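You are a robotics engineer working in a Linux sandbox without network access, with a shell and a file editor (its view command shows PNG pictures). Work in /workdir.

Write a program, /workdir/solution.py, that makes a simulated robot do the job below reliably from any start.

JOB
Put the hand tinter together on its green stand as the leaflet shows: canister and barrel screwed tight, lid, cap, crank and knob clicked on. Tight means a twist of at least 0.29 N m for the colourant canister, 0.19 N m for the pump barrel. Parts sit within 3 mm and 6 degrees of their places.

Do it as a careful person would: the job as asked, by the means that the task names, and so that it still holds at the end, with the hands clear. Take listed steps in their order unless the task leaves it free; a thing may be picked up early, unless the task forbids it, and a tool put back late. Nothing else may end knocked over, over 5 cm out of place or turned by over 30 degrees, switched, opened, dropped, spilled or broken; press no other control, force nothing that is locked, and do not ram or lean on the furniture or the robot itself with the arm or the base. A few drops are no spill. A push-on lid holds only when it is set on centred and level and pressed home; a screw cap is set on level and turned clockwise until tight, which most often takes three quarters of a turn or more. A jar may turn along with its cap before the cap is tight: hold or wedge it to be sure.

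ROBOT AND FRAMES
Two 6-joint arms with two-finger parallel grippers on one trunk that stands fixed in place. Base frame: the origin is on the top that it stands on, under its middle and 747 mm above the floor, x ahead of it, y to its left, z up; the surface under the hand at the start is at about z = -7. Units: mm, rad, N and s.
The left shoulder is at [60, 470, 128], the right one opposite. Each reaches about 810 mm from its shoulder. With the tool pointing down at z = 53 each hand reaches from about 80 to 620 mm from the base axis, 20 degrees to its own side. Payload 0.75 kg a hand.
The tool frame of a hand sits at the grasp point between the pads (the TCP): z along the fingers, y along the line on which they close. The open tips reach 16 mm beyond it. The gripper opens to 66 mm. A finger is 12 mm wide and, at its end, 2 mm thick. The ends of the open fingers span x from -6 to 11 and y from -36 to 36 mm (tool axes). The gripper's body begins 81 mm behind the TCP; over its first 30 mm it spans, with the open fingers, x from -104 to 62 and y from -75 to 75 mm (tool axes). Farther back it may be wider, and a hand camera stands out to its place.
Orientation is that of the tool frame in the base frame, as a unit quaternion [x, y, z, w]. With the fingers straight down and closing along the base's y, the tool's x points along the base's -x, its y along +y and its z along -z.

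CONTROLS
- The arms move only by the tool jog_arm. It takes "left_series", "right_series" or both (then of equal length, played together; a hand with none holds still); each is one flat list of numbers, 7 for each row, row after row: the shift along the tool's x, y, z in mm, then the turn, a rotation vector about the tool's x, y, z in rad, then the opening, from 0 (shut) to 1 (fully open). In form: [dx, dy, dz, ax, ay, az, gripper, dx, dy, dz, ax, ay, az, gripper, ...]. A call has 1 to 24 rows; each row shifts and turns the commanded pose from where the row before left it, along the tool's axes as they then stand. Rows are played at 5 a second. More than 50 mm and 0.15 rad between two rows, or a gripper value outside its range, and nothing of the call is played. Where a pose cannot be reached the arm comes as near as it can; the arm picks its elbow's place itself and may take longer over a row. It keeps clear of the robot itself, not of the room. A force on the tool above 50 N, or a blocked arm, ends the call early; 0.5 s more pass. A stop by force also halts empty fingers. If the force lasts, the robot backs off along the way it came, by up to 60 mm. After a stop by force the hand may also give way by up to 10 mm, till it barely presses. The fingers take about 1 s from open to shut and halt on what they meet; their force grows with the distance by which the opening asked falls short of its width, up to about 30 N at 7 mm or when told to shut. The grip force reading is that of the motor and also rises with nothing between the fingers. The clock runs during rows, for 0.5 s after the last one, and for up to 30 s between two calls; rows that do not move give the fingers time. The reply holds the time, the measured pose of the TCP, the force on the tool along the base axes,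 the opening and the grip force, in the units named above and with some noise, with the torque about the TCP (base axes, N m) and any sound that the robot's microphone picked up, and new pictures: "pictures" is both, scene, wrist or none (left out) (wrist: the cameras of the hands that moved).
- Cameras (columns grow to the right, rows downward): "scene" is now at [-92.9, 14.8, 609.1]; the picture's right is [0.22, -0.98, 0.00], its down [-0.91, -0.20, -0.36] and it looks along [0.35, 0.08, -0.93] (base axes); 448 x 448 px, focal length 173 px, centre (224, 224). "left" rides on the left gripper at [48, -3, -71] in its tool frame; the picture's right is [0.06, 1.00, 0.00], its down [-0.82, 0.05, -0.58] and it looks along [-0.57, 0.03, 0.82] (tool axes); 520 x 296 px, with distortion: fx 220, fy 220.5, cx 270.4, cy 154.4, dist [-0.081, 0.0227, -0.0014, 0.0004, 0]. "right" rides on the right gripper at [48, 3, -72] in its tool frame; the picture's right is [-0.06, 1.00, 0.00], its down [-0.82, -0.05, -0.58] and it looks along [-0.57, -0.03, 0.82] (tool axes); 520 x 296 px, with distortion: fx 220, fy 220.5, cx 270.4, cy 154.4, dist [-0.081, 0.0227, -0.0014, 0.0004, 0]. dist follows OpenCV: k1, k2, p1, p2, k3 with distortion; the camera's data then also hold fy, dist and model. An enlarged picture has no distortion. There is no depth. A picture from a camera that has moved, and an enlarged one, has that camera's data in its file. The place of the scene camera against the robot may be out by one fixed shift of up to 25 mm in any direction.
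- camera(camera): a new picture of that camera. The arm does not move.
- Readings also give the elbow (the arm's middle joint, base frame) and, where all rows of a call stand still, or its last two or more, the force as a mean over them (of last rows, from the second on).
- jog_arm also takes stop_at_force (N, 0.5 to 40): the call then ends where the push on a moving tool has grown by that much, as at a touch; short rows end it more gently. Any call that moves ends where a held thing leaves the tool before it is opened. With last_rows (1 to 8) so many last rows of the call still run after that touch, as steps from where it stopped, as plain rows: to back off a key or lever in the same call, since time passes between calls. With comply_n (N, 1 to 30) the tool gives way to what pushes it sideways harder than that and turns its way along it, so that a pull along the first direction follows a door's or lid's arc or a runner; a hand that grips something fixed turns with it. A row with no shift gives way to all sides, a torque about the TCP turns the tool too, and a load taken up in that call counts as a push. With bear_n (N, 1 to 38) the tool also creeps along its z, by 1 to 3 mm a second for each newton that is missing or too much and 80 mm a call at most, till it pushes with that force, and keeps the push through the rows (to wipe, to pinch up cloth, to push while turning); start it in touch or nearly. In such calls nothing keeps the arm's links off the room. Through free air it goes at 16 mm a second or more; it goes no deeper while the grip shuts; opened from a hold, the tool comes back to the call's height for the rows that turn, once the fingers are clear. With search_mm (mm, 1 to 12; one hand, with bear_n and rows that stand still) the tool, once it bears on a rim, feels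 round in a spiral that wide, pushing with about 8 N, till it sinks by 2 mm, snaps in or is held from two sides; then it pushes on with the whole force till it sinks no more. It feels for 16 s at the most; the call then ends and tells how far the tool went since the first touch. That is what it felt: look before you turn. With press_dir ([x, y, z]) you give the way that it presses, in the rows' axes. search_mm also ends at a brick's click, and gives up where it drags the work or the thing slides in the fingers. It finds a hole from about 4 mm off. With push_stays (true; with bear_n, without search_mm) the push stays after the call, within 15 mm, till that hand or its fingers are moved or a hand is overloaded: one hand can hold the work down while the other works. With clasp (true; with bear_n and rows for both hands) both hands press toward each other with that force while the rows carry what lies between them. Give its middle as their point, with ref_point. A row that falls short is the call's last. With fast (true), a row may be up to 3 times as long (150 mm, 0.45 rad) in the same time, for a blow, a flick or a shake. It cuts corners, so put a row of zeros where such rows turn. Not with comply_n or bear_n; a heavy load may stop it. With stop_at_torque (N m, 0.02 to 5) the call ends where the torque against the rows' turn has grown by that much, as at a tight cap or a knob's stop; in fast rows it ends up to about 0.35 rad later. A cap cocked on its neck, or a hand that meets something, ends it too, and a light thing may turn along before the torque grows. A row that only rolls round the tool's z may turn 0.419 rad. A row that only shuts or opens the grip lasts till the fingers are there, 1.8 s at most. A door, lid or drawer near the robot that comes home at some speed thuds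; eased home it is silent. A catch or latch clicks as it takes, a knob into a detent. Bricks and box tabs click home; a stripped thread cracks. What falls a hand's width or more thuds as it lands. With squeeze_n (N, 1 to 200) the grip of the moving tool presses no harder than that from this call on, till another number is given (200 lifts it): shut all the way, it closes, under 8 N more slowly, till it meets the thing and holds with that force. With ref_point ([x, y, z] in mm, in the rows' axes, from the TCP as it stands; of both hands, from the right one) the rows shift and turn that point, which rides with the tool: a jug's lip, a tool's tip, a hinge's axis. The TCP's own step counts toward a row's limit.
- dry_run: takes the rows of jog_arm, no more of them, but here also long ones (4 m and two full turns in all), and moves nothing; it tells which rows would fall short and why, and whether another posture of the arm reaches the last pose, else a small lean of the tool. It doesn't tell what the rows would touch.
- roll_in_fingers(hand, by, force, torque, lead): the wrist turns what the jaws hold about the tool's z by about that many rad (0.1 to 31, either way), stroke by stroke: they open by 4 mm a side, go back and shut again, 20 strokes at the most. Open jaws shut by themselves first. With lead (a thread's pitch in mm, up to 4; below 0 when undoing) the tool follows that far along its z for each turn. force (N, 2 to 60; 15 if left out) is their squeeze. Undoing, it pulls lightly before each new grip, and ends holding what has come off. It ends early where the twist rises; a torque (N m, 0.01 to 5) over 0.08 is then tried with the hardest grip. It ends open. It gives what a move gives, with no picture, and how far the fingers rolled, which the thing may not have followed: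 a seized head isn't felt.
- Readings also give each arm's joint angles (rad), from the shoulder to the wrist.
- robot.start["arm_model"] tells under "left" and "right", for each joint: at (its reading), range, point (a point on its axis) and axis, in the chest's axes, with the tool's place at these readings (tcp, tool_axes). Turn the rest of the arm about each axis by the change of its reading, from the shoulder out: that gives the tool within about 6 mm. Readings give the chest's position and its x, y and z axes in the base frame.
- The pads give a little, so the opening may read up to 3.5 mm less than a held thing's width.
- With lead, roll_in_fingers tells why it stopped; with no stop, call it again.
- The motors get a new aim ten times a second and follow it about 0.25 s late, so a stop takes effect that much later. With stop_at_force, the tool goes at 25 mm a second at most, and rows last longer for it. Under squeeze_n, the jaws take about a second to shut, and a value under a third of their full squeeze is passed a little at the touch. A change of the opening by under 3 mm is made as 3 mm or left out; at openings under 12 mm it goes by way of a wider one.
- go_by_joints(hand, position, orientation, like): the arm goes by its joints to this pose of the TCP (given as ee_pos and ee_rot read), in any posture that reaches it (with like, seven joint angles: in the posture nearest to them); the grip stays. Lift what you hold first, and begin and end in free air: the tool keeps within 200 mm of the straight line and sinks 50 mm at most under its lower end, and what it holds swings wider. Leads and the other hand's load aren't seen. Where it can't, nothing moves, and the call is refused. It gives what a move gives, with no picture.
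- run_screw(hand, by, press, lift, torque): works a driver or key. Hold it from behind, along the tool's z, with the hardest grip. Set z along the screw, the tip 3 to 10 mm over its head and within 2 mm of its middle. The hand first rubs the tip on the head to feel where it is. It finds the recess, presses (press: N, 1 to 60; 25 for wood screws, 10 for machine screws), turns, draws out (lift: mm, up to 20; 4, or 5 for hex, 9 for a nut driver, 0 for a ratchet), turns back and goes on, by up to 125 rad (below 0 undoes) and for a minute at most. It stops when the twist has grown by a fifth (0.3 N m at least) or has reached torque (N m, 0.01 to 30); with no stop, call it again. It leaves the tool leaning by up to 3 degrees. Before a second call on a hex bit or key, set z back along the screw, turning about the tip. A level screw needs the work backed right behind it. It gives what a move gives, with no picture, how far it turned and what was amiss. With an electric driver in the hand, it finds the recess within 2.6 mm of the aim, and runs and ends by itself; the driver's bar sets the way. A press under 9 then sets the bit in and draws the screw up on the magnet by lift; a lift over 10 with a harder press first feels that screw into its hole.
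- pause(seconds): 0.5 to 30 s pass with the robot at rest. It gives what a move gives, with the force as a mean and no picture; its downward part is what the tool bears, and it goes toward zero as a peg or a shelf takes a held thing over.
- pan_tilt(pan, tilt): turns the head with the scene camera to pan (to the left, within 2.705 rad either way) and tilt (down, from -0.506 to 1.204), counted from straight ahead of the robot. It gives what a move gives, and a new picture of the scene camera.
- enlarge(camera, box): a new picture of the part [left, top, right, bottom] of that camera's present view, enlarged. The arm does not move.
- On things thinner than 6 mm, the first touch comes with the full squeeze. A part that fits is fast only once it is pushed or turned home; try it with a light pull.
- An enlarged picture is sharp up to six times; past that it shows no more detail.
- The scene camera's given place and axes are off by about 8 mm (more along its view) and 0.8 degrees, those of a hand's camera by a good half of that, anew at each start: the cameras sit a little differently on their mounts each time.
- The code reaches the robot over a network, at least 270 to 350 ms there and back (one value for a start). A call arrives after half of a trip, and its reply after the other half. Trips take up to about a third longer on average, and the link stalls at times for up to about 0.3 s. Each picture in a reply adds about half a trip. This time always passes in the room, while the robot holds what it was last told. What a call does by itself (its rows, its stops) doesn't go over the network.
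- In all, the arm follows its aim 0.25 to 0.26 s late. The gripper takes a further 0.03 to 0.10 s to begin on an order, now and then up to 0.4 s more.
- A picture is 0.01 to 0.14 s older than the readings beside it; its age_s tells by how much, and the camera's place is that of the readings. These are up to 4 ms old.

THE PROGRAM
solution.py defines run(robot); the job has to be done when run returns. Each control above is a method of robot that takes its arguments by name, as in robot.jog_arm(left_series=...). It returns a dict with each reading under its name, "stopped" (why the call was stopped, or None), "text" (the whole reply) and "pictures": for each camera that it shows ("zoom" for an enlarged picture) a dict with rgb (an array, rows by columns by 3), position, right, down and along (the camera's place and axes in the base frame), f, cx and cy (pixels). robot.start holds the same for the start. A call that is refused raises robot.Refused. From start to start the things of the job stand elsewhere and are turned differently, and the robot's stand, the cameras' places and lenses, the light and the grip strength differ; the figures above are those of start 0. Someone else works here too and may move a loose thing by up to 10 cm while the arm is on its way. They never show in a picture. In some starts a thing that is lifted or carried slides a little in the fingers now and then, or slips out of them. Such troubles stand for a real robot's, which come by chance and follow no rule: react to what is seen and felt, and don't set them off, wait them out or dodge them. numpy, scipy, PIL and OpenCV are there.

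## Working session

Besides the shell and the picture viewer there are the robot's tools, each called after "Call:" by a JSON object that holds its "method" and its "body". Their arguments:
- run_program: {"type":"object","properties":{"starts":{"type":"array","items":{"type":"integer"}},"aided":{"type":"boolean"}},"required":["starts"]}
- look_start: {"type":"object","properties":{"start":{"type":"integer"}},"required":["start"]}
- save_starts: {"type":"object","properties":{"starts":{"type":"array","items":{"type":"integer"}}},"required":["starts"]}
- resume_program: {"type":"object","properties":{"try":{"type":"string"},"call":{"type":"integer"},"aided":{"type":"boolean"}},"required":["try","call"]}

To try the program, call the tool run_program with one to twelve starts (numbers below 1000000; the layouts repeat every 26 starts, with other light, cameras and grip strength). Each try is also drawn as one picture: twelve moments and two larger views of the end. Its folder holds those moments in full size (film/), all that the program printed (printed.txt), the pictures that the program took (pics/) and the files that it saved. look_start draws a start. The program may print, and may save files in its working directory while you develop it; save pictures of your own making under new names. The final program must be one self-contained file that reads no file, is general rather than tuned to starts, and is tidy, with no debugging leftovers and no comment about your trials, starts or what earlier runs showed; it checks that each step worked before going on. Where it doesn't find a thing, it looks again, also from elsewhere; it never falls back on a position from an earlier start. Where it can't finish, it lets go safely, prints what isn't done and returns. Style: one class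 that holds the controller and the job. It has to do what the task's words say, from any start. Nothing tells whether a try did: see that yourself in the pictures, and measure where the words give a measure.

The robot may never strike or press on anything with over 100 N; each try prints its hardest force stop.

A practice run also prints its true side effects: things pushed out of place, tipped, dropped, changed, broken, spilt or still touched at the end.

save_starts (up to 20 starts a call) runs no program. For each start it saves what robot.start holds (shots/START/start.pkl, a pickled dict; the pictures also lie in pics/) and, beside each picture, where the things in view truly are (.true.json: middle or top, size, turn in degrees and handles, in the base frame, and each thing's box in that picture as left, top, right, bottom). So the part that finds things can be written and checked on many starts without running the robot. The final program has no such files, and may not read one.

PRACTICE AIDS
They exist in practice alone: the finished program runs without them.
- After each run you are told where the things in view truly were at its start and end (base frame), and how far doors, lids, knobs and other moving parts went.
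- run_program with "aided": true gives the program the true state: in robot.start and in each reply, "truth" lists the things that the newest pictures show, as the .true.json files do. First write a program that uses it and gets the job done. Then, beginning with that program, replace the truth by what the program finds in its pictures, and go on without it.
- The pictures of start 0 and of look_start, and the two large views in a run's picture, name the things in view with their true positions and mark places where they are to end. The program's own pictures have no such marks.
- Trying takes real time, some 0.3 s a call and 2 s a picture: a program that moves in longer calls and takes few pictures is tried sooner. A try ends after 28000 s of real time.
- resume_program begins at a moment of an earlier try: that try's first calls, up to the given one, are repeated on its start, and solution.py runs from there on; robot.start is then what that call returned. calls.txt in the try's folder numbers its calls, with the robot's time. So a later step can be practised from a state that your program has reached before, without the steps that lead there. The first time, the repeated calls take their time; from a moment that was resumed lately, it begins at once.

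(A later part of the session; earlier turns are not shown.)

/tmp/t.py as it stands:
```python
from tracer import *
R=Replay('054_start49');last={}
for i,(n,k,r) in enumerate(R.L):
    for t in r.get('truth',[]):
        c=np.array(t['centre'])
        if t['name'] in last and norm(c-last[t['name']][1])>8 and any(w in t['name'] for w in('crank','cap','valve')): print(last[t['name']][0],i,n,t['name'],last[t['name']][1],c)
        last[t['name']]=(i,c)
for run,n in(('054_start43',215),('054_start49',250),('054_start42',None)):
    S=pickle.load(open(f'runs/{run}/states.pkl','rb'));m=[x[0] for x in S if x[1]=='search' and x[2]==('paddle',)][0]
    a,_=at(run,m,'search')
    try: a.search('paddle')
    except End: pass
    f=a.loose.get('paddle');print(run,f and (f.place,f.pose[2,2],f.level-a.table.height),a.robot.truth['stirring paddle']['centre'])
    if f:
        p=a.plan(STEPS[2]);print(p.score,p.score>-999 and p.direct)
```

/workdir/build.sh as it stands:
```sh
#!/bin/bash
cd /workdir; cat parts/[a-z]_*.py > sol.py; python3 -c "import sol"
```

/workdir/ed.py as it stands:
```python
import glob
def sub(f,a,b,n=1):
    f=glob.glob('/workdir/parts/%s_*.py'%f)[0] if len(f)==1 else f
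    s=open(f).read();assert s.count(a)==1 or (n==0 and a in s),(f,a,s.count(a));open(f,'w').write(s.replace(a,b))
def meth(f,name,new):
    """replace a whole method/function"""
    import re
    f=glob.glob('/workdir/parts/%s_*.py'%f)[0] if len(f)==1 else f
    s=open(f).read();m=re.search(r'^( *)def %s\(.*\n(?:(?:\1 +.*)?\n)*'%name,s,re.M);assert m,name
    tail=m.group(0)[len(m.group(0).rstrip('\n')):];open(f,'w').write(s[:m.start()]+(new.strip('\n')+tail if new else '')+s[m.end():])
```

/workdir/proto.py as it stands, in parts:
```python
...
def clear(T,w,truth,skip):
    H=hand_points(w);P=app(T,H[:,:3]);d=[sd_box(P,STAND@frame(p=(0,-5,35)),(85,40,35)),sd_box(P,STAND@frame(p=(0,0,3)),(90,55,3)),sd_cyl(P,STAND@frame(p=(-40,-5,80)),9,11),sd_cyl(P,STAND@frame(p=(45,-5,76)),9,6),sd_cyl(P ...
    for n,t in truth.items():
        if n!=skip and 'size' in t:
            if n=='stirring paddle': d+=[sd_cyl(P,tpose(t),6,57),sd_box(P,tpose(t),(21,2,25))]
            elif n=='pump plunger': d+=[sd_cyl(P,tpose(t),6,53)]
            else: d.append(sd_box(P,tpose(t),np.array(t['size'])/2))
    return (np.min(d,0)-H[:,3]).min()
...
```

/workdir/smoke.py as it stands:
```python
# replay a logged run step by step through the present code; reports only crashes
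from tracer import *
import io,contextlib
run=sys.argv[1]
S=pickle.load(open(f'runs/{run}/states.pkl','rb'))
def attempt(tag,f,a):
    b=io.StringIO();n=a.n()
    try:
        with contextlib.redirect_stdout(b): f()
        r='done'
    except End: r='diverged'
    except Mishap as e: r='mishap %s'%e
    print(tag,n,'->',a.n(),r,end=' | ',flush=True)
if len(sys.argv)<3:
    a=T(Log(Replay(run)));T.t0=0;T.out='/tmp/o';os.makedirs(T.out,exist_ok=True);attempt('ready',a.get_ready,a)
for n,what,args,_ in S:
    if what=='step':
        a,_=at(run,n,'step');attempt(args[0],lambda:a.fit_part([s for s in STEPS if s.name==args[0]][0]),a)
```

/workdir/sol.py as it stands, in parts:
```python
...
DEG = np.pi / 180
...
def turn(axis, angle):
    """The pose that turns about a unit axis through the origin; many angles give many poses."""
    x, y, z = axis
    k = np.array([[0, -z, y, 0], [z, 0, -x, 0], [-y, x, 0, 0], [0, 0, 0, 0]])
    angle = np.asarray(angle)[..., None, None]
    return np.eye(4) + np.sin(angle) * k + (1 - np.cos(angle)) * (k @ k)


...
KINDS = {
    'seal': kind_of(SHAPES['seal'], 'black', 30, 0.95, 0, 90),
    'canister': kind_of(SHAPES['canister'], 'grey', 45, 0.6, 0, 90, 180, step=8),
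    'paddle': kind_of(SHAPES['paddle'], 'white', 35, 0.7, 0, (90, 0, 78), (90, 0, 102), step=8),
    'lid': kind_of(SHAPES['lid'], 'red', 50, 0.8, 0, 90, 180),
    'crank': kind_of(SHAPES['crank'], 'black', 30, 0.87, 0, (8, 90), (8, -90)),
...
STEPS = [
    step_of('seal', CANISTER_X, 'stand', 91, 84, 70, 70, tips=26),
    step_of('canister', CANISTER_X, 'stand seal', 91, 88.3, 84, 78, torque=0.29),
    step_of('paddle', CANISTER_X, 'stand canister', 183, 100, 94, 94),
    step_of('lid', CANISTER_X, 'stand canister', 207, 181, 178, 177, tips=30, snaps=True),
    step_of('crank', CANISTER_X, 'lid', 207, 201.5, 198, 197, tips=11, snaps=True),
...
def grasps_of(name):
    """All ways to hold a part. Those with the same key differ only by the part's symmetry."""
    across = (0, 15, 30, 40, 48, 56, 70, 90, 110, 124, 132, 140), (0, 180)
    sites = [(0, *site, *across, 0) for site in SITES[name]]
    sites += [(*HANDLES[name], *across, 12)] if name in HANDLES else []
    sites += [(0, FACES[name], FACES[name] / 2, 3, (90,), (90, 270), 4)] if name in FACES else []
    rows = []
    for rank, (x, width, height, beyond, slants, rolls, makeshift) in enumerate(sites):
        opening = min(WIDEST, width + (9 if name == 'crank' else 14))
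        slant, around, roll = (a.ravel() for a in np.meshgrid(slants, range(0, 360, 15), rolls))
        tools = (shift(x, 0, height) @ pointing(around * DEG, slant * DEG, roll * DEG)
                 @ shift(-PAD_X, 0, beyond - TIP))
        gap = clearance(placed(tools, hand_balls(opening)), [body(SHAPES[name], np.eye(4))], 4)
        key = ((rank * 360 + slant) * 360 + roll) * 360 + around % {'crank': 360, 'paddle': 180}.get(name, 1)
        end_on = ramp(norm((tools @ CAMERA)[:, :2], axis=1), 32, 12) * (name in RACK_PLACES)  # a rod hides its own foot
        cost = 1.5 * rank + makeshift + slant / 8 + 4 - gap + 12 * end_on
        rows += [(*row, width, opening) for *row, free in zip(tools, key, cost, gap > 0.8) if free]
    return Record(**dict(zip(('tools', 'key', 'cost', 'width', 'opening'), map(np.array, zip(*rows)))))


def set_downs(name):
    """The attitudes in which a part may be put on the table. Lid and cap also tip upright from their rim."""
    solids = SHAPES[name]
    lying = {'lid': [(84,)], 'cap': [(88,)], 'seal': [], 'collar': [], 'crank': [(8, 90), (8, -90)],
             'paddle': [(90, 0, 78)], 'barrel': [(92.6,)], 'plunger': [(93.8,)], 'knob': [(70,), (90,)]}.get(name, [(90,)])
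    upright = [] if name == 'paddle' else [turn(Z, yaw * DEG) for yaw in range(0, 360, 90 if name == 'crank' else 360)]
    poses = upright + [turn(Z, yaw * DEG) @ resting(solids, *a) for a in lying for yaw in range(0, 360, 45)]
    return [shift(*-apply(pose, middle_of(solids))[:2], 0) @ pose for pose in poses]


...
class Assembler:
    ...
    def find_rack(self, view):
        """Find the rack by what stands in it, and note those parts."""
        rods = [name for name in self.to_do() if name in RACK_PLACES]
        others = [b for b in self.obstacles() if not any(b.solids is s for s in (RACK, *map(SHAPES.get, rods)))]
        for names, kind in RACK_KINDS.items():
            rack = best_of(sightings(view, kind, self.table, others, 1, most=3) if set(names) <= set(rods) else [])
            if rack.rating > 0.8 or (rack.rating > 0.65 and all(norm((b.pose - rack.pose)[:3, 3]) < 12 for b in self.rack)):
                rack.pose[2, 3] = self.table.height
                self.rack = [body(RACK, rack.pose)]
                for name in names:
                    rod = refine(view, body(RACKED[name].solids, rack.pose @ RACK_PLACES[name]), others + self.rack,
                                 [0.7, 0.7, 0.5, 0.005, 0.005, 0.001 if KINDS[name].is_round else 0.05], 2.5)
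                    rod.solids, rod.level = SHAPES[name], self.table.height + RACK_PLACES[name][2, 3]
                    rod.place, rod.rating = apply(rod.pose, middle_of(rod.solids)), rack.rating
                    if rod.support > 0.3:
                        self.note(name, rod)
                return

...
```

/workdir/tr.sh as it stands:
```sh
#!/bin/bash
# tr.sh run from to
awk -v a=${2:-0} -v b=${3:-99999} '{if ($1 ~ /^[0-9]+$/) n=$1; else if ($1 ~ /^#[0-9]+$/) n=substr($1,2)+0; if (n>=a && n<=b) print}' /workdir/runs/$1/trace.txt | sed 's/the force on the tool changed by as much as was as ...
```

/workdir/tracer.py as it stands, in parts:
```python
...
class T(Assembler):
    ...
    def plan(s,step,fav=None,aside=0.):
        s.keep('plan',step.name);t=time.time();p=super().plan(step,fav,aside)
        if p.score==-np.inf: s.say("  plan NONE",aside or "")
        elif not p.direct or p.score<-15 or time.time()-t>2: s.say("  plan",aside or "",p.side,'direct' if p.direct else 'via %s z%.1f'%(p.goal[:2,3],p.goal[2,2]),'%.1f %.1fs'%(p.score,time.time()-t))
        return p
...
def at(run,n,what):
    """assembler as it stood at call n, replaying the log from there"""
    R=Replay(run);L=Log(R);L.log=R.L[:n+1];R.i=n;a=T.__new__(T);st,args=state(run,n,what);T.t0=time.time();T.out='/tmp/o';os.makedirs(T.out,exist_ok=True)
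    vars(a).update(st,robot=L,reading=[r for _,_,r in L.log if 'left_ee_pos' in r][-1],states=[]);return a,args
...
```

View /tmp/m.jpg

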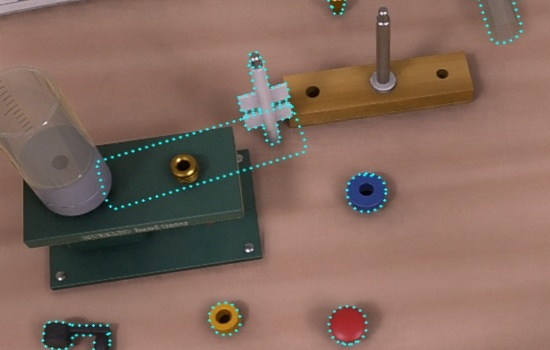

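```bash
cd /workdir; cat > /tmp/e.py <<'E'
from ed import *
sub('g','''            if rack.rating > 0.8 or (rack.rating > 0.65 and all(norm((b.pose - rack.pose)[:3, 3]) < 12 for b in self.rack)):
''','''            if rack.rating > 0.65 and (rack.rating * rack.shown > 0.8 or all(norm(b.pose - rack.pose) < 12 for b in self.rack)):
''')
sub('e','124, 132, 140), (0, 180)','124, 132, 140, 180), (0, 180)')
sub('e','''    lying = {'lid': [(84,)], 'cap': [(88,)], 'seal': [], 'collar': [], 'crank': [(8, 90), (8, -90)],
             'paddle': [(90, 0, 78)], 'barrel': [(92.6,)], 'plunger': [(93.8,)], 'knob': [(70,), (90,)]}.get(name, [(90,)])
    upright = [] if name == 'paddle' else [turn(Z, yaw * DEG) for yaw in range(0, 360, 90 if name == 'crank' else 360)]
    poses = upright + [''','''    lying = {'lid': [(84,)], 'cap': [(88,)], 'seal': [], 'collar': [], 'crank': [(8, 90), (8, -90)],
             'paddle': [(90, 0, 78)], 'barrel': [(92.6,)], 'plunger': [(93.8,)], 'knob': [(70,), (90,)]}.get(name, [(90,)])
    poses = [] if name == 'paddle' else [turn(Z, yaw * DEG) for yaw in range(0, 360, 90 if name == 'crank' else 360)]
    poses += [rest for rest in KINDS[name].rests if rest[2, 2] < -0.9]
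    poses += [''')
E
./py /tmp/e.py; ./build.sh; ./py /tmp/t.py | cut -c1-140 | tail -n 3; cat > /tmp/t2.py <<'E'
from tracer import *
a,_=at('056_start3',435,'plan');a.bad_grasps.clear()
p=a.plan(STEPS[5]);print(p.score,p.direct,np.degrees(np.arccos(-p.grasp[2,2])),p.goal[:3,2:].T)
E
./py /tmp/t2.py; cat t22.py
```

```text
 422 t854 survey scene {'paddle': 1.06, 'lid': 1.06, 'crank': 0.94, 'valve': 1.05, 'barrel': None, 'plunger': 0.62, 'cap': 0.95, 'collar': 1
054_start42 (array([298.2,  88.7,  47. ]), np.float64(0.999999062206753), np.float64(0.0)) [304.0, 89.0, 48.0]
-3.6977769645304517 True
 435 t962   plan  left via [390. 252.] z0.0 -56.4 3.4s
-56.39417208506845 False 132.0 [[ -0.   -1.    0. ]
 [390.  252.    2.5]]
# random drops: is there any grasp?
from tracer import *
rng=np.random.default_rng(int(sys.argv[2]));tot=0;bad=[];need=0
for d in sorted(glob.glob('runs/'+sys.argv[1])):
    run=d[5:];S=pickle.load(open(d+'/states.pkl','rb'));done=set()
    for n,what,args,_ in S:
        if what!='step' or args[0] in done or run=='051_start81': continue
        name=args[0];done.add(name);a,_=at(run,n,'step');step=[s for s in STEPS if s.name==name][0]
        if name not in a.loose: continue
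        p0=a.loose[name].place;p1=a.on_stand(step.x,0)[:3,3];sk=skin(SHAPES[name]);ob=[b for b in a.obstacles(name) if b.solids[0].colour!='slate']
        for k in range(4):
            rests=KINDS[name].rests;rest=rests[rng.integers(len(rests))] if rng.random()<(.05 if name in("seal","lid") else .6) or size_of(SHAPES[name])>90 else rests[0]
            gap=lambda P:clearance(placed(P[None],sk),ob)[0]
            for _ in range(50):
                p=p0+(p1-p0)*rng.random()+rng.normal(0,30,3);P=shift(*p[:2]-apply(rest,middle_of(SHAPES[name]))[:2],a.table.height)@rest
                if gap(P)>-.7: break
            else: continue
            if abs(rest[2,2])<.1 and KINDS[name].is_round:
                w=unit(np.cross(Z,P[:3,2]))*rng.choice([-1,1])
                for _ in range(int(rng.exponential(70))):
                    if gap(shift(*w)@P)<-.7: break
                    P=shift(*w)@P
            ok=lambda s:any(len(a.ease(h,name,P,45,s).index) for h in SIDES)
            tot+=1
            if not ok(0):
                if ok(.8) or ok(-.8): need+=1
                else:
                    near=sorted((clearance(placed(P[None],sk),[b],80)[0].round(),KNOWN.get(id(b.solids),'heap')) for b in ob)[:2]
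                    bad.append(1);print(run,name,'z%.1f'%P[2,2],apply(P,middle_of(SHAPES[name]))[:2].round(),[(float(x),y) for x,y in near],flush=True)
print(tot,'aside',need,'bad',len(bad))
```

```bash
cd /workdir; ./py t23.py '056*' '054*' '053*' | awk '/upright/{print substr($0,1,110)} !/upright/{if ($0 ~ / z 1.0/) print}'; cp wrapper.py solution.py; cat wrapper.py; ./py smoke.py 053_start25 x 2>&1 | tail -5 | cut -c1-150; awk 'length>125' sol.py | cut -c1-140; df -h /workdir | tail -1
```

```text
lid upright 70 wrong [] ratio [0.46, 0.66, 0.71] step [[0.03, 0.28, 0.37], [0.03, 0.3, 0.35], [0.17, 0.32, 0.3
    054_start46 406 up 1.17 dn 0.00 [0, 0, 0] z 1.0 px 1.6
    054_start46 410 up 1.20 dn 0.00 [0, 0, 0] z 1.0 px 2.2
    054_start46 530 up 1.05 dn 0.00 [0, 0, 0] z 1.0 px 1.6
    054_start46 534 up 1.18 dn 0.00 [0, 0, 0] z 1.0 px 2.2
cap upright 59 wrong [] ratio [0.47, 0.72, 0.77] step [[0.05, 0.23, 0.44], [0.07, 0.26, 0.44], [0.14, 0.29, 0.
valve upright 32 wrong [('054_start41', 555)] ratio [0.52, 0.67, 1.19] step [[0.19, 0.36, 0.41], [0.21, 0.35, 
knob upright 32 wrong [] ratio [0.32, 0.49, 0.52] step [[0.03, 0.23, 0.32], [0.04, 0.27, 0.38], [0.09, 0.27, 0
import sys; sys.path.insert(0,'/workdir')
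import tracer
def run(robot): tracer.go(robot)
seal 56 -> 95 mishap it slipped out of the fingers | seal 98 -> 142 done | canister 142 -> 221 done | paddle 221 -> 278 done | lid 278 -> 333 done | c
    warps = [np.c_[np.eye(2) * f / p['f'], corner - low + (f / p['f'] - 1) / 2] for p, corner in zip(pictures, corners[:, 0])]
            if rack.rating > 0.65 and (rack.rating * rack.shown > 0.8 or all(norm(b.pose - rack.pose) < 12 for b in self.rack)):
                      tool=here.tools[i], grasp=grasps.tools[second], width=grasps.width[first], opening=grasps.opening[first])
/dev/vda        252G   11G   71G  14% /
```

```bash
cd /workdir; cat > /tmp/e.py <<'E'
from ed import *
sub('g','''            if rack.rating > 0.65 and (rack.rating * rack.shown > 0.8 or all(norm(b.pose - rack.pose) < 12 for b in self.rack)):
''','''            elsewhere = rack.rating and any(norm((rack.pose - old.pose)[:3, 3]) > 12 for old in self.rack)
            if rack.rating * rack.shown > 0.8 or (rack.rating > 0.65 and not elsewhere):
''')
sub('c','''    warps = [np.c_[np.eye(2) * f / p['f'], corner - low + (f / p['f'] - 1) / 2] for p, corner in zip(pictures, corners[:, 0])]''','''    warps = [np.c_[np.eye(2) * f / p['f'], corner - low + (f / p['f'] - 1) / 2]
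             for p, corner in zip(pictures, corners[:, 0])]''')
sub('h','''                      tool=here.tools[i], grasp=grasps.tools[second], width=grasps.width[first], opening=grasps.opening[first])''','''                      tool=here.tools[i], grasp=grasps.tools[second], width=grasps.width[first],
                      opening=grasps.opening[first])''')
E
./py /tmp/e.py; ./build.sh; ./py smoke.py 053_start25 x 2>&1 | tail -5 | tr '|' '\n' | cut -c1-70 | tr '\n' '|'
```

```text
seal 56 -> 95 mishap it slipped out of the fingers | seal 98 -> 142 done | canister 142 -> 221 done | paddle 221 -> 278 done | lid 278 -> 333 done | crank 333 -> 384 done | valve 384 -> 427 done | barrel 427 -> 598 done | plunger 598 -> 652 done | cap 652 -> 714 done | collar 714 -> 765 done | knob 765 -> 818 done | |
```

Call:
{"method": "run_program", "body": {"starts": [105,106,107,108,109,110,111,112,113,114,115,116], "aided": true}}

```text
start 105: the program ran to its end; ended at 7745 s after 1554 calls; force stops 1, the hardest at 57 N; side effects: none; picture: runs/057_start105/film.png
truly, at the start (base frame, mm): canister seal middle [215.0, -11.0, -1.0], turned -115.0 degrees; stirring paddle middle [278.0, -31.0, 55.0], turned -92.0 degrees; pump plunger middle [276.0, -96.0, 52.0], turned -92.0 degrees; dose collar middle [87.0, -14.0, 2.0], turned -140.0 degrees; colourant canister middle [29.0, 148.0, 23.0], turned 32.0 degrees; canister lid middle [317.0, 224.0, 3.0], turned -56.0 degrees; stirring crank middle [285.0, 418.0, 4.0], turned -166.0 degrees; pump barrel middle [201.0, -214.0, 12.0], turned -28.0 degrees; barrel cap middle [4.0, -204.0, 3.0], turned -88.0 degrees; plunger knob middle [240.0, 260.0, 8.0], turned 140.0 degrees; leaflet middle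 [566.0, 15.0, 128.0], turned -92.0 degrees; teal t-shirt middle [282.0, -428.0, 27.0], its own corners (two of the hem, then the upper outer ends) [[203.0, -429.0, -4.0], [275.0, -423.0, -4.0], [328.0, -528.0, -4.0], [230.0, -349.0, -4.0]], the middle of its top edge [365.0, -453.0, 0.0], 20% lying open
truly, at the end (base frame, mm): stirring paddle middle [274.0, -32.0, 56.0], turned -81.0 degrees; pump valve middle [213.0, -148.0, 7.0], turned -30.0 degrees; pump plunger middle [276.0, -96.0, 52.0], turned -92.0 degrees; dose collar middle [87.0, -14.0, 2.0], turned -140.0 degrees; colourant canister middle [185.0, 167.0, 125.0], turned 16.0 degrees; canister lid middle [317.0, 224.0, 3.0], turned -56.0 degrees; stirring crank middle [285.0, 418.0, 4.0], turned -166.0 degrees; pump barrel middle [201.0, -214.0, 12.0], turned -28.0 degrees; barrel cap middle [4.0, -204.0, 3.0], turned -88.0 degrees; plunger knob middle [240.0, 260.0, 8.0], turned 140.0 degrees; teal t-shirt middle [282.0, -428.0, 27.0], its own corners (two of the hem, then the upper outer ends) [[203.0, -429.0, -4.0], [275.0, -423.0, -4.0], [328.0, -528.0, -4.0], [230.0, -349.0, -4.0]], the middle of its top edge [365.0, -453.0, 0.0], 20% lying open; leaflet middle [529.0, -647.0, 128.0], turned -91.0 degrees
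todo 9

start 106: the program ran to its end; ended at 1611 s after 920 calls; force stops 0; side effects: none; picture: runs/057_start106/film.png
truly, at the start (base frame, mm): canister seal middle [50.0, 167.0, -1.0], turned -43.0 degrees; stirring paddle middle [311.0, -15.0, 56.0], turned -85.0 degrees; pump valve middle [311.0, 130.0, 7.0], turned -164.0 degrees; pump plunger middle [316.0, -80.0, 52.0], turned -85.0 degrees; dose collar middle [209.0, -8.0, 2.0], turned 0.0 degrees; colourant canister middle [389.0, 286.0, 23.0], turned 170.0 degrees; canister lid middle [93.0, 336.0, 4.0], turned 68.0 degrees; stirring crank middle [206.0, 361.0, 4.0], turned -82.0 degrees; pump barrel middle [411.0, -138.0, 12.0], turned 117.0 degrees; barrel cap middle [264.0, 286.0, 4.0], turned 163.0 degrees; plunger knob middle [133.0, 15.0, 8.0], turned 133.0 degrees; teal t-shirt middle [362.0, -408.0, 27.0], its own corners (two of the hem, then the upper outer ends) [[283.0, -419.0, -3.0], [354.0, -404.0, -3.0], [419.0, -502.0, -4.0], [301.0, -336.0, -4.0]], the middle of its top edge [447.0, -423.0, 0.0], 20% lying open; leaflet middle [614.0, -597.0, 128.0], turned -85.0 degrees; leaflet middle [596.0, 115.0, 128.0], turned -87.0 degrees
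truly, at the end (base frame, mm): stirring paddle middle [195.0, 170.0, 147.0], turned -86.0 degrees; pump valve middle [202.0, 86.0, 78.0], turned 168.0 degrees; pump plunger middle [202.0, 86.0, 146.0], turned 3.0 degrees; dose collar middle [203.0, 85.0, 178.0], turned -40.0 degrees; colourant canister middle [195.0, 171.0, 126.0], turned -180.0 degrees; canister lid middle [195.0, 171.0, 181.0], turned -2.0 degrees; stirring crank middle [196.0, 155.0, 206.0], turned -86.0 degrees; pump barrel middle [202.0, 86.0, 113.0], turned -40.0 degrees; barrel cap middle [202.0, 86.0, 163.0], turned -178.0 degrees; plunger knob middle [202.0, 85.0, 202.0], turned 139.0 degrees; teal t-shirt middle [362.0, -408.0, 27.0], its own corners (two of the hem, then the upper outer ends) [[283.0, -419.0, -3.0], [354.0, -404.0, -3.0], [419.0, -502.0, -4.0], [301.0, -336.0, -4.0]], the middle of its top edge [447.0, -423.0, 0.0], 20% lying open
todo 0

start 107: the program ran to its end; ended at 3099 s after 1510 calls; force stops 0; side effects: none; picture: runs/057_start107/film.png
truly, at the start (base frame, mm): canister seal middle [360.0, 109.0, 0.0], turned -55.0 degrees; stirring paddle middle [327.0, -46.0, 56.0], turned -93.0 degrees; pump plunger middle [324.0, -111.0, 53.0], turned -93.0 degrees; dose collar middle [68.0, 46.0, 3.0], turned 13.0 degrees; colourant canister middle [204.0, 269.0, 24.0], turned -118.0 degrees; canister lid middle [376.0, 211.0, 4.0], turned -134.0 degrees; stirring crank middle [93.0, 152.0, 5.0], turned 17.0 degrees; pump barrel middle [42.0, -145.0, 13.0], turned -52.0 degrees; barrel cap middle [407.0, -24.0, 4.0], turned 159.0 degrees; plunger knob middle [411.0, -151.0, 9.0], turned -59.0 degrees; leaflet middle [593.0, 105.0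, 128.0], turned -81.0 degrees; teal t-shirt middle [327.0, -442.0, 28.0], its own corners (two of the hem, then the upper outer ends) [[248.0, -443.0, -3.0], [320.0, -437.0, -3.0], [372.0, -542.0, -3.0], [276.0, -363.0, -3.0]], the middle of its top edge [410.0, -468.0, 1.0], 20% lying open
truly, at the end (base frame, mm): canister seal middle [235.0, 154.0, 70.0], turned -86.0 degrees; stirring paddle middle [236.0, 153.0, 147.0], turned -91.0 degrees; pump plunger middle [232.0, 69.0, 147.0], turned -46.0 degrees; dose collar middle [232.0, 68.0, 179.0], turned 41.0 degrees; colourant canister middle [236.0, 154.0, 126.0], turned 99.0 degrees; canister lid middle [236.0, 154.0, 181.0], turned -136.0 degrees; stirring crank middle [235.0, 138.0, 206.0], turned -93.0 degrees; pump barrel middle [232.0, 69.0, 113.0], turned -137.0 degrees; barrel cap middle [232.0, 69.0, 164.0], turned 169.0 degrees; plunger knob middle [232.0, 69.0, 203.0], turned -17.0 degrees; teal t-shirt middle [327.0, -442.0, 28.0], its own corners (two of the hem, then the upper outer ends) [[248.0, -443.0, -3.0], [320.0, -437.0, -3.0], [372.0, -542.0, -3.0], [276.0, -363.0, -3.0]], the middle of its top edge [410.0, -468.0, 1.0], 20% lying open; leaflet middle [553.0, -661.0, 128.0], turned -93.0 degrees
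todo 0

start 108: the program ran to its end; ended at 1422 s after 844 calls; force stops 0; side effects: none; picture: runs/057_start108/film.png
truly, at the start (base frame, mm): canister seal middle [16.0, 180.0, -1.0], turned 164.0 degrees; stirring paddle middle [300.0, 12.0, 56.0], turned -76.0 degrees; pump valve middle [279.0, 130.0, 7.0], turned 98.0 degrees; pump plunger middle [315.0, -51.0, 52.0], turned -76.0 degrees; dose collar middle [81.0, 157.0, 2.0], turned -14.0 degrees; colourant canister middle [233.0, 297.0, 23.0], turned 21.0 degrees; canister lid middle [309.0, 210.0, 4.0], turned 29.0 degrees; stirring crank middle [226.0, 392.0, 4.0], turned -62.0 degrees; pump barrel middle [104.0, -248.0, 12.0], turned 127.0 degrees; barrel cap middle [400.0, 43.0, 4.0], turned 92.0 degrees; plunger knob middle [409.0, -59.0, 8.0], turned 167.0 degrees; teal t-shirt middle [412.0, -368.0, 27.0], its own corners (two of the hem, then the upper outer ends) [[336.0, -391.0, -3.0], [404.0, -366.0, -3.0], [483.0, -452.0, -4.0], [340.0, -306.0, -4.0]], the middle of its top edge [498.0, -370.0, 0.0], 20% lying open; leaflet middle [552.0, 176.0, 128.0], turned -75.0 degrees; leaflet middle [690.0, -515.0, 128.0], turned -76.0 degrees
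truly, at the end (base frame, mm): stirring paddle middle [156.0, 177.0, 147.0], turned -75.0 degrees; pump valve middle [176.0, 95.0, 78.0], turned 80.0 degrees; pump plunger middle [176.0, 95.0, 146.0], turned -153.0 degrees; dose collar middle [176.0, 95.0, 178.0], turned -151.0 degrees; colourant canister middle [156.0, 178.0, 126.0], turned 23.0 degrees; canister lid middle [156.0, 178.0, 181.0], turned 27.0 degrees; stirring crank middle [160.0, 162.0, 206.0], turned -76.0 degrees; pump barrel middle [176.0, 95.0, 113.0], turned -105.0 degrees; barrel cap middle [176.0, 95.0, 163.0], turned 44.0 degrees; plunger knob middle [176.0, 95.0, 202.0], turned -165.0 degrees; teal t-shirt middle [412.0, -368.0, 27.0], its own corners (two of the hem, then the upper outer ends) [[336.0, -391.0, -3.0], [404.0, -366.0, -3.0], [483.0, -452.0, -4.0], [340.0, -306.0, -4.0]], the middle of its top edge [498.0, -370.0, 0.0], 20% lying open
todo 0

start 109: the program ran to its end; ended at 1740 s after 1033 calls; force stops 0; side effects: none; picture: runs/057_start109/film.png
truly, at the start (base frame, mm): canister seal middle [146.0, 361.0, 1.0], turned -84.0 degrees; stirring paddle middle [312.0, 16.0, 57.0], turned -76.0 degrees; pump plunger middle [328.0, -47.0, 54.0], turned -76.0 degrees; dose collar middle [424.0, -175.0, 4.0], turned 46.0 degrees; colourant canister middle [275.0, 460.0, 25.0], turned 55.0 degrees; canister lid middle [315.0, 144.0, 5.0], turned -112.0 degrees; stirring crank middle [290.0, 334.0, 6.0], turned -105.0 degrees; pump barrel middle [441.0, 24.0, 14.0], turned -118.0 degrees; barrel cap middle [19.0, 163.0, 5.0], turned -19.0 degrees; plunger knob middle [223.0, -12.0, 10.0], turned 92.0 degrees; leaflet middle [523.0, 342.0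, 129.0], turned -80.0 degrees; teal t-shirt middle [427.0, -363.0, 29.0], its own corners (two of the hem, then the upper outer ends) [[351.0, -387.0, -2.0], [419.0, -361.0, -2.0], [499.0, -446.0, -2.0], [355.0, -302.0, -2.0]], the middle of its top edge [514.0, -364.0, 2.0], 20% lying open
truly, at the end (base frame, mm): stirring paddle middle [167.0, 180.0, 148.0], turned -74.0 degrees; pump plunger middle [188.0, 98.0, 148.0], turned -31.0 degrees; dose collar middle [188.0, 98.0, 180.0], turned 15.0 degrees; colourant canister middle [167.0, 181.0, 127.0], turned 27.0 degrees; canister lid middle [167.0, 181.0, 182.0], turned -156.0 degrees; stirring crank middle [171.0, 166.0, 207.0], turned -74.0 degrees; pump barrel middle [188.0, 98.0, 114.0], turned -1.0 degrees; barrel cap middle [188.0, 98.0, 164.0], turned 13.0 degrees; plunger knob middle [188.0, 98.0, 204.0], turned 61.0 degrees; teal t-shirt middle [427.0, -363.0, 29.0], its own corners (two of the hem, then the upper outer ends) [[351.0, -387.0, -2.0], [419.0, -361.0, -2.0], [499.0, -446.0, -2.0], [355.0, -302.0, -2.0]], the middle of its top edge [514.0, -364.0, 2.0], 20% lying open; leaflet middle [523.0, 342.0, 129.0], turned -80.0 degrees
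todo 0

start 110: the program ran to its end; ended at 1345 s after 788 calls; force stops 0; side effects: none; picture: runs/057_start110/film.png
truly, at the start (base frame, mm): canister seal middle [378.0, 391.0, -6.0], turned -45.0 degrees; stirring paddle middle [334.0, 81.0, 51.0], turned -105.0 degrees; pump valve middle [146.0, -55.0, 2.0], turned 140.0 degrees; pump plunger middle [317.0, 18.0, 47.0], turned -105.0 degrees; dose collar middle [163.0, 30.0, -3.0], turned 167.0 degrees; colourant canister middle [417.0, 231.0, 18.0], turned -68.0 degrees; canister lid middle [363.0, 517.0, -1.0], turned -118.0 degrees; stirring crank middle [222.0, 451.0, -1.0], turned -8.0 degrees; pump barrel middle [96.0, 130.0, 7.0], turned -86.0 degrees; barrel cap middle [223.0, 333.0, -1.0], turned 132.0 degrees; plunger knob middle [382.0, 158.0, 3.0], turned -139.0 degrees; leaflet middle [427.0, -568.0, 123.0], turned -105.0 degrees; teal t-shirt middle [252.0, -307.0, 22.0], its own corners (two of the hem, then the upper outer ends) [[174.0, -291.0, -8.0], [246.0, -301.0, -9.0], [275.0, -414.0, -9.0], [218.0, -218.0, -9.0]], the middle of its top edge [327.0, -349.0, -5.0], 20% lying open; leaflet middle [595.0, 139.0, 123.0], turned -107.0 degrees
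truly, at the end (base frame, mm): canister seal middle [286.0, 295.0, 64.0], turned -44.0 degrees; stirring paddle middle [286.0, 294.0, 142.0], turned -103.0 degrees; pump plunger middle [265.0, 212.0, 141.0], turned -132.0 degrees; dose collar middle [265.0, 212.0, 173.0], turned -163.0 degrees; colourant canister middle [286.0, 295.0, 121.0], turned -59.0 degrees; canister lid middle [286.0, 295.0, 176.0], turned -147.0 degrees; stirring crank middle [282.0, 279.0, 201.0], turned -104.0 degrees; pump barrel middle [265.0, 213.0, 108.0], turned -150.0 degrees; barrel cap middle [265.0, 213.0, 158.0], turned 146.0 degrees; plunger knob middle [265.0, 212.0, 197.0], turned -167.0 degrees; leaflet middle [427.0, -568.0, 123.0], turned -105.0 degrees; teal t-shirt middle [252.0, -307.0, 22.0], its own corners (two of the hem, then the upper outer ends) [[174.0, -291.0, -8.0], [246.0, -301.0, -9.0], [275.0, -414.0, -9.0], [218.0, -218.0, -9.0]], the middle of its top edge [327.0, -349.0, -5.0], 20% lying open
todo 0

start 111: the program ran to its end; ended at 1210 s after 727 calls; force stops 0; side effects: none; picture: runs/057_start111/film.png
truly, at the start (base frame, mm): canister seal middle [280.0, 365.0, -3.0], turned 78.0 degrees; stirring paddle middle [362.0, 74.0, 53.0], turned -84.0 degrees; pump plunger middle [368.0, 9.0, 50.0], turned -84.0 degrees; dose collar middle [106.0, -116.0, 0.0], turned 92.0 degrees; colourant canister middle [266.0, 508.0, 21.0], turned 175.0 degrees; canister lid middle [42.0, 306.0, 1.0], turned 112.0 degrees; stirring crank middle [362.0, 276.0, 1.0], turned 140.0 degrees; pump barrel middle [226.0, 18.0, 10.0], turned -142.0 degrees; barrel cap middle [165.0, -81.0, 1.0], turned -136.0 degrees; plunger knob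 middle [427.0, 105.0, 6.0], turned 60.0 degrees; teal t-shirt middle [418.0, -318.0, 24.0], its own corners (two of the hem, then the upper outer ends) [[340.0, -330.0, -6.0], [411.0, -315.0, -6.0], [477.0, -411.0, -6.0], [356.0, -247.0, -6.0]], the middle of its top edge [504.0, -332.0, -2.0], 20% lying open; leaflet middle [673.0, -503.0, 125.0], turned -84.0 degrees; leaflet middle [622.0, 286.0, 125.0], turned -87.0 degrees
truly, at the end (base frame, mm): canister seal middle [243.0, 258.0, 67.0], turned 35.0 degrees; stirring paddle middle [243.0, 258.0, 144.0], turned -84.0 degrees; pump plunger middle [252.0, 174.0, 144.0], turned -93.0 degrees; dose collar middle [251.0, 174.0, 176.0], turned 68.0 degrees; colourant canister middle [243.0, 258.0, 123.0], turned 105.0 degrees; canister lid middle [243.0, 258.0, 178.0], turned 118.0 degrees; stirring crank middle [245.0, 243.0, 203.0], turned -85.0 degrees; pump barrel middle [252.0, 174.0, 110.0], turned -175.0 degrees; barrel cap middle [252.0, 174.0, 160.0], turned -86.0 degrees; plunger knob middle [252.0, 174.0, 200.0], turned 21.0 degrees; teal t-shirt middle [418.0, -318.0, 24.0], its own corners (two of the hem, then the upper outer ends) [[340.0, -330.0, -6.0], [411.0, -315.0, -6.0], [477.0, -411.0, -6.0], [356.0, -247.0, -6.0]], the middle of its top edge [504.0, -332.0, -2.0], 20% lying open
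todo 0

start 112: the program ran to its end; ended at 1588 s after 868 calls; force stops 0; side effects: none; picture: runs/057_start112/film.png
truly, at the start (base frame, mm): canister seal middle [123.0, 131.0, -4.0], turned 170.0 degrees; stirring paddle middle [339.0, -43.0, 52.0], turned -95.0 degrees; pump valve middle [250.0, -111.0, 4.0], turned 94.0 degrees; pump plunger middle [333.0, -108.0, 49.0], turned -95.0 degrees; dose collar middle [270.0, -232.0, -1.0], turned 83.0 degrees; colourant canister middle [62.0, 271.0, 20.0], turned 39.0 degrees; canister lid middle [304.0, 306.0, 0.0], turned 134.0 degrees; stirring crank middle [351.0, 93.0, 1.0], turned 53.0 degrees; pump barrel middle [122.0, -37.0, 9.0], turned -106.0 degrees; barrel cap middle [420.0, 148.0, 0.0], turned 25.0 degrees; plunger knob middle [373.0, 23.0, 5.0], turned 120.0 degrees; leaflet middle [601.0, 96.0, 124.0], turned -108.0 degrees
truly, at the end (base frame, mm): stirring paddle middle [256.0, 159.0, 143.0], turned -94.0 degrees; pump plunger middle [249.0, 75.0, 143.0], turned -50.0 degrees; dose collar middle [249.0, 75.0, 175.0], turned 137.0 degrees; colourant canister middle [256.0, 160.0, 122.0], turned 93.0 degrees; canister lid middle [256.0, 160.0, 177.0], turned 70.0 degrees; stirring crank middle [255.0, 144.0, 202.0], turned -96.0 degrees; pump barrel middle [249.0, 75.0, 109.0], turned 29.0 degrees; barrel cap middle [249.0, 75.0, 159.0], turned 18.0 degrees; plunger knob middle [249.0, 75.0, 199.0], turned 132.0 degrees; teal t-shirt middle [323.0, -439.0, 24.0], its own corners (two of the hem, then the upper outer ends) [[244.0, -437.0, -7.0], [316.0, -434.0, -7.0], [363.0, -541.0, -7.0], [275.0, -358.0, -7.0]], the middle of its top edge [404.0, -468.0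, -3.0], 20% lying open; leaflet middle [539.0, -668.0, 124.0], turned -95.0 degrees
todo 0

start 113: the program ran to its end; ended at 1454 s after 877 calls; force stops 0; side effects: none; picture: runs/057_start113/film.png
truly, at the start (base frame, mm): canister seal middle [367.0, 266.0, -5.0], turned 7.0 degrees; stirring paddle middle [352.0, -5.0, 52.0], turned -92.0 degrees; pump valve middle [404.0, 202.0, 3.0], turned 74.0 degrees; pump plunger middle [350.0, -70.0, 48.0], turned -92.0 degrees; dose collar middle [76.0, -70.0, -2.0], turned -143.0 degrees; colourant canister middle [107.0, 180.0, 19.0], turned 91.0 degrees; canister lid middle [141.0, 308.0, 0.0], turned -145.0 degrees; stirring crank middle [348.0, 159.0, 0.0], turned -154.0 degrees; pump barrel middle [438.0, -118.0, 8.0], turned 105.0 degrees; barrel cap middle [258.0, -195.0, 0.0], turned 94.0 degrees; plunger knob middle [422.0, 47.0, 4.0], turned -147.0 degrees; leaflet middle [622.0, 65.0, 124.0], turned -91.0 degrees; teal t-shirt middle [359.0, -401.0, 23.0], its own corners (two of the hem, then the upper outer ends) [[279.0, -404.0, -7.0], [352.0, -397.0, -8.0], [405.0, -501.0, -8.0], [306.0, -323.0, -8.0]], the middle of its top edge [442.0, -426.0, -4.0], 20% lying open
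truly, at the end (base frame, mm): canister seal middle [258.0, 192.0, 65.0], turned 7.0 degrees; stirring paddle middle [258.0, 192.0, 143.0], turned -92.0 degrees; pump valve middle [255.0, 108.0, 74.0], turned 29.0 degrees; pump plunger middle [255.0, 108.0, 142.0], turned -2.0 degrees; dose collar middle [255.0, 108.0, 174.0], turned -53.0 degrees; colourant canister middle [257.0, 193.0, 122.0], turned 51.0 degrees; canister lid middle [257.0, 193.0, 177.0], turned -87.0 degrees; stirring crank middle [257.0, 177.0, 202.0], turned -94.0 degrees; pump barrel middle [255.0, 108.0, 109.0], turned 171.0 degrees; barrel cap middle [255.0, 108.0, 159.0], turned 165.0 degrees; plunger knob middle [255.0, 108.0, 198.0], turned 168.0 degrees; teal t-shirt middle [359.0, -401.0, 23.0], its own corners (two of the hem, then the upper outer ends) [[279.0, -404.0, -7.0], [352.0, -397.0, -8.0], [405.0, -501.0, -8.0], [306.0, -323.0, -8.0]], the middle of its top edge [442.0, -426.0, -4.0], 20% lying open; leaflet middle [588.0, -617.0, 124.0], turned -92.0 degrees
todo 0

start 114: the program ran to its end; ended at 1689 s after 938 calls; force stops 0; side effects: none; picture: runs/057_start114/film.png
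truly, at the start (base frame, mm): canister seal middle [157.0, 67.0, -3.0], turned 17.0 degrees; stirring paddle middle [371.0, -5.0, 54.0], turned -91.0 degrees; pump valve middle [514.0, -37.0, 5.0], turned -67.0 degrees; pump plunger middle [370.0, -70.0, 50.0], turned -91.0 degrees; dose collar middle [466.0, 7.0, 0.0], turned -105.0 degrees; colourant canister middle [313.0, 314.0, 21.0], turned 137.0 degrees; canister lid middle [430.0, 250.0, 2.0], turned -5.0 degrees; stirring crank middle [382.0, 493.0, 2.0], turned 146.0 degrees; pump barrel middle [96.0, -25.0, 10.0], turned -114.0 degrees; barrel cap middle [144.0, 232.0, 2.0], turned -7.0 degrees; plunger knob middle [236.0, -99.0, 6.0], turned -4.0 degrees; teal t-shirt middle [385.0, -401.0, 25.0], its own corners (two of the hem, then the upper outer ends) [[306.0, -404.0, -5.0], [378.0, -396.0, -6.0], [433.0, -499.0, -6.0], [331.0, -323.0, -6.0]], the middle of its top edge [468.0, -424.0, -2.0], 20% lying open; leaflet middle [637.0, 243.0, 126.0], turned -86.0 degrees
truly, at the end (base frame, mm): stirring paddle middle [273.0, 191.0, 145.0], turned -92.0 degrees; pump plunger middle [272.0, 106.0, 144.0], turned -64.0 degrees; dose collar middle [272.0, 106.0, 176.0], turned -121.0 degrees; colourant canister middle [273.0, 191.0, 124.0], turned 57.0 degrees; canister lid middle [273.0, 191.0, 179.0], turned -7.0 degrees; stirring crank middle [273.0, 176.0, 204.0], turned -90.0 degrees; pump barrel middle [272.0, 106.0, 111.0], turned -118.0 degrees; barrel cap middle [272.0, 106.0, 161.0], turned 37.0 degrees; plunger knob middle [272.0, 106.0, 200.0], turned 42.0 degrees; teal t-shirt middle [385.0, -401.0, 25.0], its own corners (two of the hem, then the upper outer ends) [[306.0, -404.0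, -5.0], [378.0, -396.0, -6.0], [433.0, -499.0, -6.0], [331.0, -323.0, -6.0]], the middle of its top edge [468.0, -424.0, -2.0], 20% lying open
todo 0

start 115: the program ran to its end; ended at 1475 s after 859 calls; force stops 0; side effects: none; picture: runs/057_start115/film.png
truly, at the start (base frame, mm): canister seal middle [398.0, 290.0, 3.0], turned 154.0 degrees; stirring paddle middle [363.0, -26.0, 59.0], turned -96.0 degrees; pump valve middle [373.0, 38.0, 11.0], turned 70.0 degrees; pump plunger middle [356.0, -91.0, 56.0], turned -96.0 degrees; dose collar middle [452.0, 141.0, 6.0], turned -110.0 degrees; colourant canister middle [181.0, 23.0, 27.0], turned 103.0 degrees; canister lid middle [340.0, 452.0, 7.0], turned 115.0 degrees; stirring crank middle [195.0, 375.0, 8.0], turned 118.0 degrees; pump barrel middle [251.0, -110.0, 16.0], turned -128.0 degrees; barrel cap middle [204.0, 289.0, 7.0], turned -21.0 degrees; plunger knob middle [388.0, 172.0, 12.0], turned -139.0 degrees; teal t-shirt middle [338.0, -422.0, 31.0], its own corners (two of the hem, then the upper outer ends) [[259.0, -418.0, 0.0], [331.0, -417.0, 0.0], [376.0, -525.0, 0.0], [292.0, -339.0, 0.0]], the middle of its top edge [419.0, -453.0, 4.0], 20% lying open; leaflet middle [550.0, -655.0, 131.0], turned -96.0 degrees
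truly, at the end (base frame, mm): canister seal middle [284.0, 178.0, 73.0], turned 144.0 degrees; stirring paddle middle [285.0, 178.0, 150.0], turned -96.0 degrees; pump valve middle [275.0, 94.0, 82.0], turned -146.0 degrees; pump plunger middle [275.0, 94.0, 150.0], turned -57.0 degrees; dose collar middle [275.0, 94.0, 182.0], turned -129.0 degrees; colourant canister middle [284.0, 178.0, 129.0], turned 33.0 degrees; canister lid middle [284.0, 178.0, 184.0], turned 108.0 degrees; stirring crank middle [283.0, 163.0, 209.0], turned -96.0 degrees; pump barrel middle [275.0, 94.0, 116.0], turned -20.0 degrees; barrel cap middle [275.0, 94.0, 166.0], turned -9.0 degrees; plunger knob middle [275.0, 94.0, 206.0], turned -129.0 degrees; teal t-shirt middle [338.0, -422.0, 31.0], its own corners (two of the hem, then the upper outer ends) [[259.0, -418.0, 0.0], [331.0, -417.0, 0.0], [376.0, -525.0, 0.0], [292.0, -339.0, 0.0]], the middle of its top edge [419.0, -453.0, 4.0], 20% lying open; leaflet middle [550.0, -655.0, 131.0], turned -96.0 degrees
todo 0

start 116: the program ran to its end; ended at 1550 s after 872 calls; force stops 0; side effects: none; picture: runs/057_start116/film.png
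truly, at the start (base frame, mm): canister seal middle [101.0, 231.0, -2.0], turned 116.0 degrees; stirring paddle middle [372.0, 63.0, 55.0], turned -93.0 degrees; pump plunger middle [369.0, -1.0, 51.0], turned -93.0 degrees; dose collar middle [177.0, 177.0, 1.0], turned -146.0 degrees; colourant canister middle [442.0, 231.0, 22.0], turned -88.0 degrees; canister lid middle [153.0, 316.0, 3.0], turned -166.0 degrees; stirring crank middle [371.0, 392.0, 3.0], turned -26.0 degrees; pump barrel middle [377.0, -136.0, 12.0], turned 127.0 degrees; barrel cap middle [439.0, -59.0, 3.0], turned -3.0 degrees; plunger knob middle [256.0, -133.0, 7.0], turned -1.0 degrees; leaflet middle [619.0, 144.0, 127.0], turned -88.0 degrees; teal t-shirt middle [370.0, -333.0, 26.0], its own corners (two of the hem, then the upper outer ends) [[291.0, -333.0, -4.0], [363.0, -328.0, -4.0], [414.0, -433.0, -5.0], [319.0, -253.0, -5.0]], the middle of its top edge [453.0, -359.0, -1.0], 20% lying open
truly, at the end (base frame, mm): stirring paddle middle [282.0, 263.0, 146.0], turned -92.0 degrees; pump plunger middle [278.0, 178.0, 146.0], turned -63.0 degrees; dose collar middle [278.0, 178.0, 178.0], turned -119.0 degrees; colourant canister middle [282.0, 263.0, 125.0], turned -112.0 degrees; canister lid middle [282.0, 263.0, 180.0], turned -108.0 degrees; stirring crank middle [282.0, 248.0, 205.0], turned -92.0 degrees; pump barrel middle [278.0, 178.0, 112.0], turned -123.0 degrees; barrel cap middle [278.0, 178.0, 162.0], turned 53.0 degrees; plunger knob middle [278.0, 178.0, 202.0], turned -19.0 degrees; teal t-shirt middle [370.0, -333.0, 26.0], its own corners (two of the hem, then the upper outer ends) [[291.0, -333.0, -4.0], [363.0, -328.0, -4.0], [414.0, -433.0, -5.0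], [319.0, -253.0, -5.0]], the middle of its top edge [453.0, -359.0, -1.0], 20% lying open; leaflet middle [595.0, -554.0, 127.0], turned -93.0 degrees
todo 0
```

```bash
cd /workdir; n=$(grep -m1 "STEP paddle" runs/057_start105/trace.txt | awk '{print $1}'); grep -m1 "survey" runs/057_start105/trace.txt | cut -c1-220; ./tr.sh 057_start105 $n $((n+130)) | grep -v -E "survey (left|right)" | cut -c1-150 | head -40
```

```text
  62 t184 survey scene {'seal': 0.99, 'canister': 0.93, 'paddle': None, 'lid': 1.09, 'crank': 0.81, 'valve': 1.0, 'barrel': 0.72, 'plunger': 0.74, 'cap': 0.94, 'collar': 1.01, 'knob': 1.11}
 181 t434 base s0.75 sh0.35 [-1.2 0.3 0.2]
 181 t434 inspect True r0.97 s0.60 sh1.00 [ 0.2 0.3 -0. ] [ 0.1 -0. -0.9] T [ 2. -3.] yaw108 tilt0 foot78
 181 t434 STEP paddle 694s
 181 t434 search paddle
 189 t442 survey scene {'paddle': None, 'lid': 0.71, 'crank': 0.82, 'valve': 1.02, 'barrel': 0.72, 'plunger': 0.74, 'cap': 0.95, 'collar': 1.0, 'knob'
 204 t442 survey scene {'paddle': None, 'lid': 0.72, 'crank': 0.71, 'valve': None, 'barrel': None, 'plunger': None, 'cap': 0.97, 'collar': None, 'knob
 219 t560 plan NONE 
 219 t560 plan NONE -0.8
 219 t560 plan NONE 0.8
 231 t622 look paddle LOST
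 231 t622 search paddle
 240 t639 survey scene {'paddle': None, 'lid': 0.72, 'crank': 0.81, 'valve': 1.01, 'barrel': 0.75, 'plunger': 0.7, 'cap': 0.95, 'collar': 1.0, 'knob':
 255 t639 survey scene {'paddle': None, 'lid': 0.71, 'crank': 0.72, 'valve': None, 'barrel': None, 'plunger': None, 'cap': 0.98, 'collar': None, 'knob
 262 t746 plan left direct -27.0 1.3s
 267 t783 look paddle LOST
 267 t783 search paddle
 275 t823 survey scene {'paddle': None, 'lid': 0.7, 'crank': 0.81, 'valve': 1.0, 'barrel': 0.73, 'plunger': 0.67, 'cap': 0.95, 'collar': 1.0, 'knob': 
 290 t823 survey scene {'paddle': None, 'lid': 0.71, 'crank': 0.71, 'valve': None, 'barrel': None, 'plunger': None, 'cap': 0.97, 'collar': None, 'knob
 294 t904 plan left via [490. 190.] z0.0 -41.1 0.5s
 294 t904 plan -0.8 left via [490. 190.] z0.0 -42.5 0.5s
 294 t904 plan 0.8 left via [490. 190.] z0.0 -43.6 0.5s
 301 t941 look paddle LOST
 301 t941 search paddle
 310 t956 survey scene {'paddle': None, 'lid': 0.7, 'crank': 0.8, 'valve': 0.99, 'barrel': 0.72, 'plunger': None, 'cap': 0.95, 'collar': 0.99, 'knob':
```

```bash
cd /workdir; for r in 105 106 107 108 109 110 111 112 113 114 115 116; do echo "$r: $(grep -E '^[a-zA-Z]' runs/057_start$r/trace.txt | cut -c1-60 | tr '\n' ';')"; done
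```

```text
105: paddle: its place stays unsure;paddle: there is no free way;paddle: there is no free way;paddle: it is not to be seen;paddle: no hand can get at it;paddle: it is not to be seen;Giving up: the paddle could not be fitted. Not done: paddle,;
106: 
107: crank: the fingers met something;barrel: the grip missed;barrel: no hand can get at it;barrel: it is not to be seen;barrel: it is not to be seen;
108: 
109: paddle: it does not sit on its place;valve: it slipped out of the fingers;
110: 
111: 
112: knob: the grip missed;
113: barrel: it slipped out of the fingers;
114: paddle: the grip missed;lid: it does not click;
115: cap: the grip missed;
116: seal: it slipped out of the fingers;paddle: it does not sit on its place;
```

```bash
cd /workdir; grep -E "cal |room" runs/057_start105/trace.txt | cut -c1-160; grep -B3 -A1 -E "limit|blocked" runs/057_start105/trace.txt | cut -c1-170; ls runs/057_start105/v0062*
```

```text
  12 t7 room []
  35 t91 cal left 13 [ 0.5 -0.   0.2 -0.5  0.1 -0.9] [-1.7 -4.  -6.2] stand [184.  127.4  -6.4] -92.1
  35 t91 room []
  62 t184 cal right 25 [-0.1 -0.3 -0.   1.1 -1.5  4.9] [-5.4  0.9 -1.1] stand [187.8 129.   -5.5] -91.9
  62 t184 room []
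 396 t1481 survey left {'paddle': None}
 403 t1518 survey right {'paddle': None}
 409 t1549 survey left {'paddle': None}
      #411 the force on the tool passed its limit at 57 N (the readings F [1.4, -2.9, 1.0] Tz -0.01 w 66.0 
 418 t1591 survey right {'paddle': None}
runs/057_start105/v0062_survey.jpg
```

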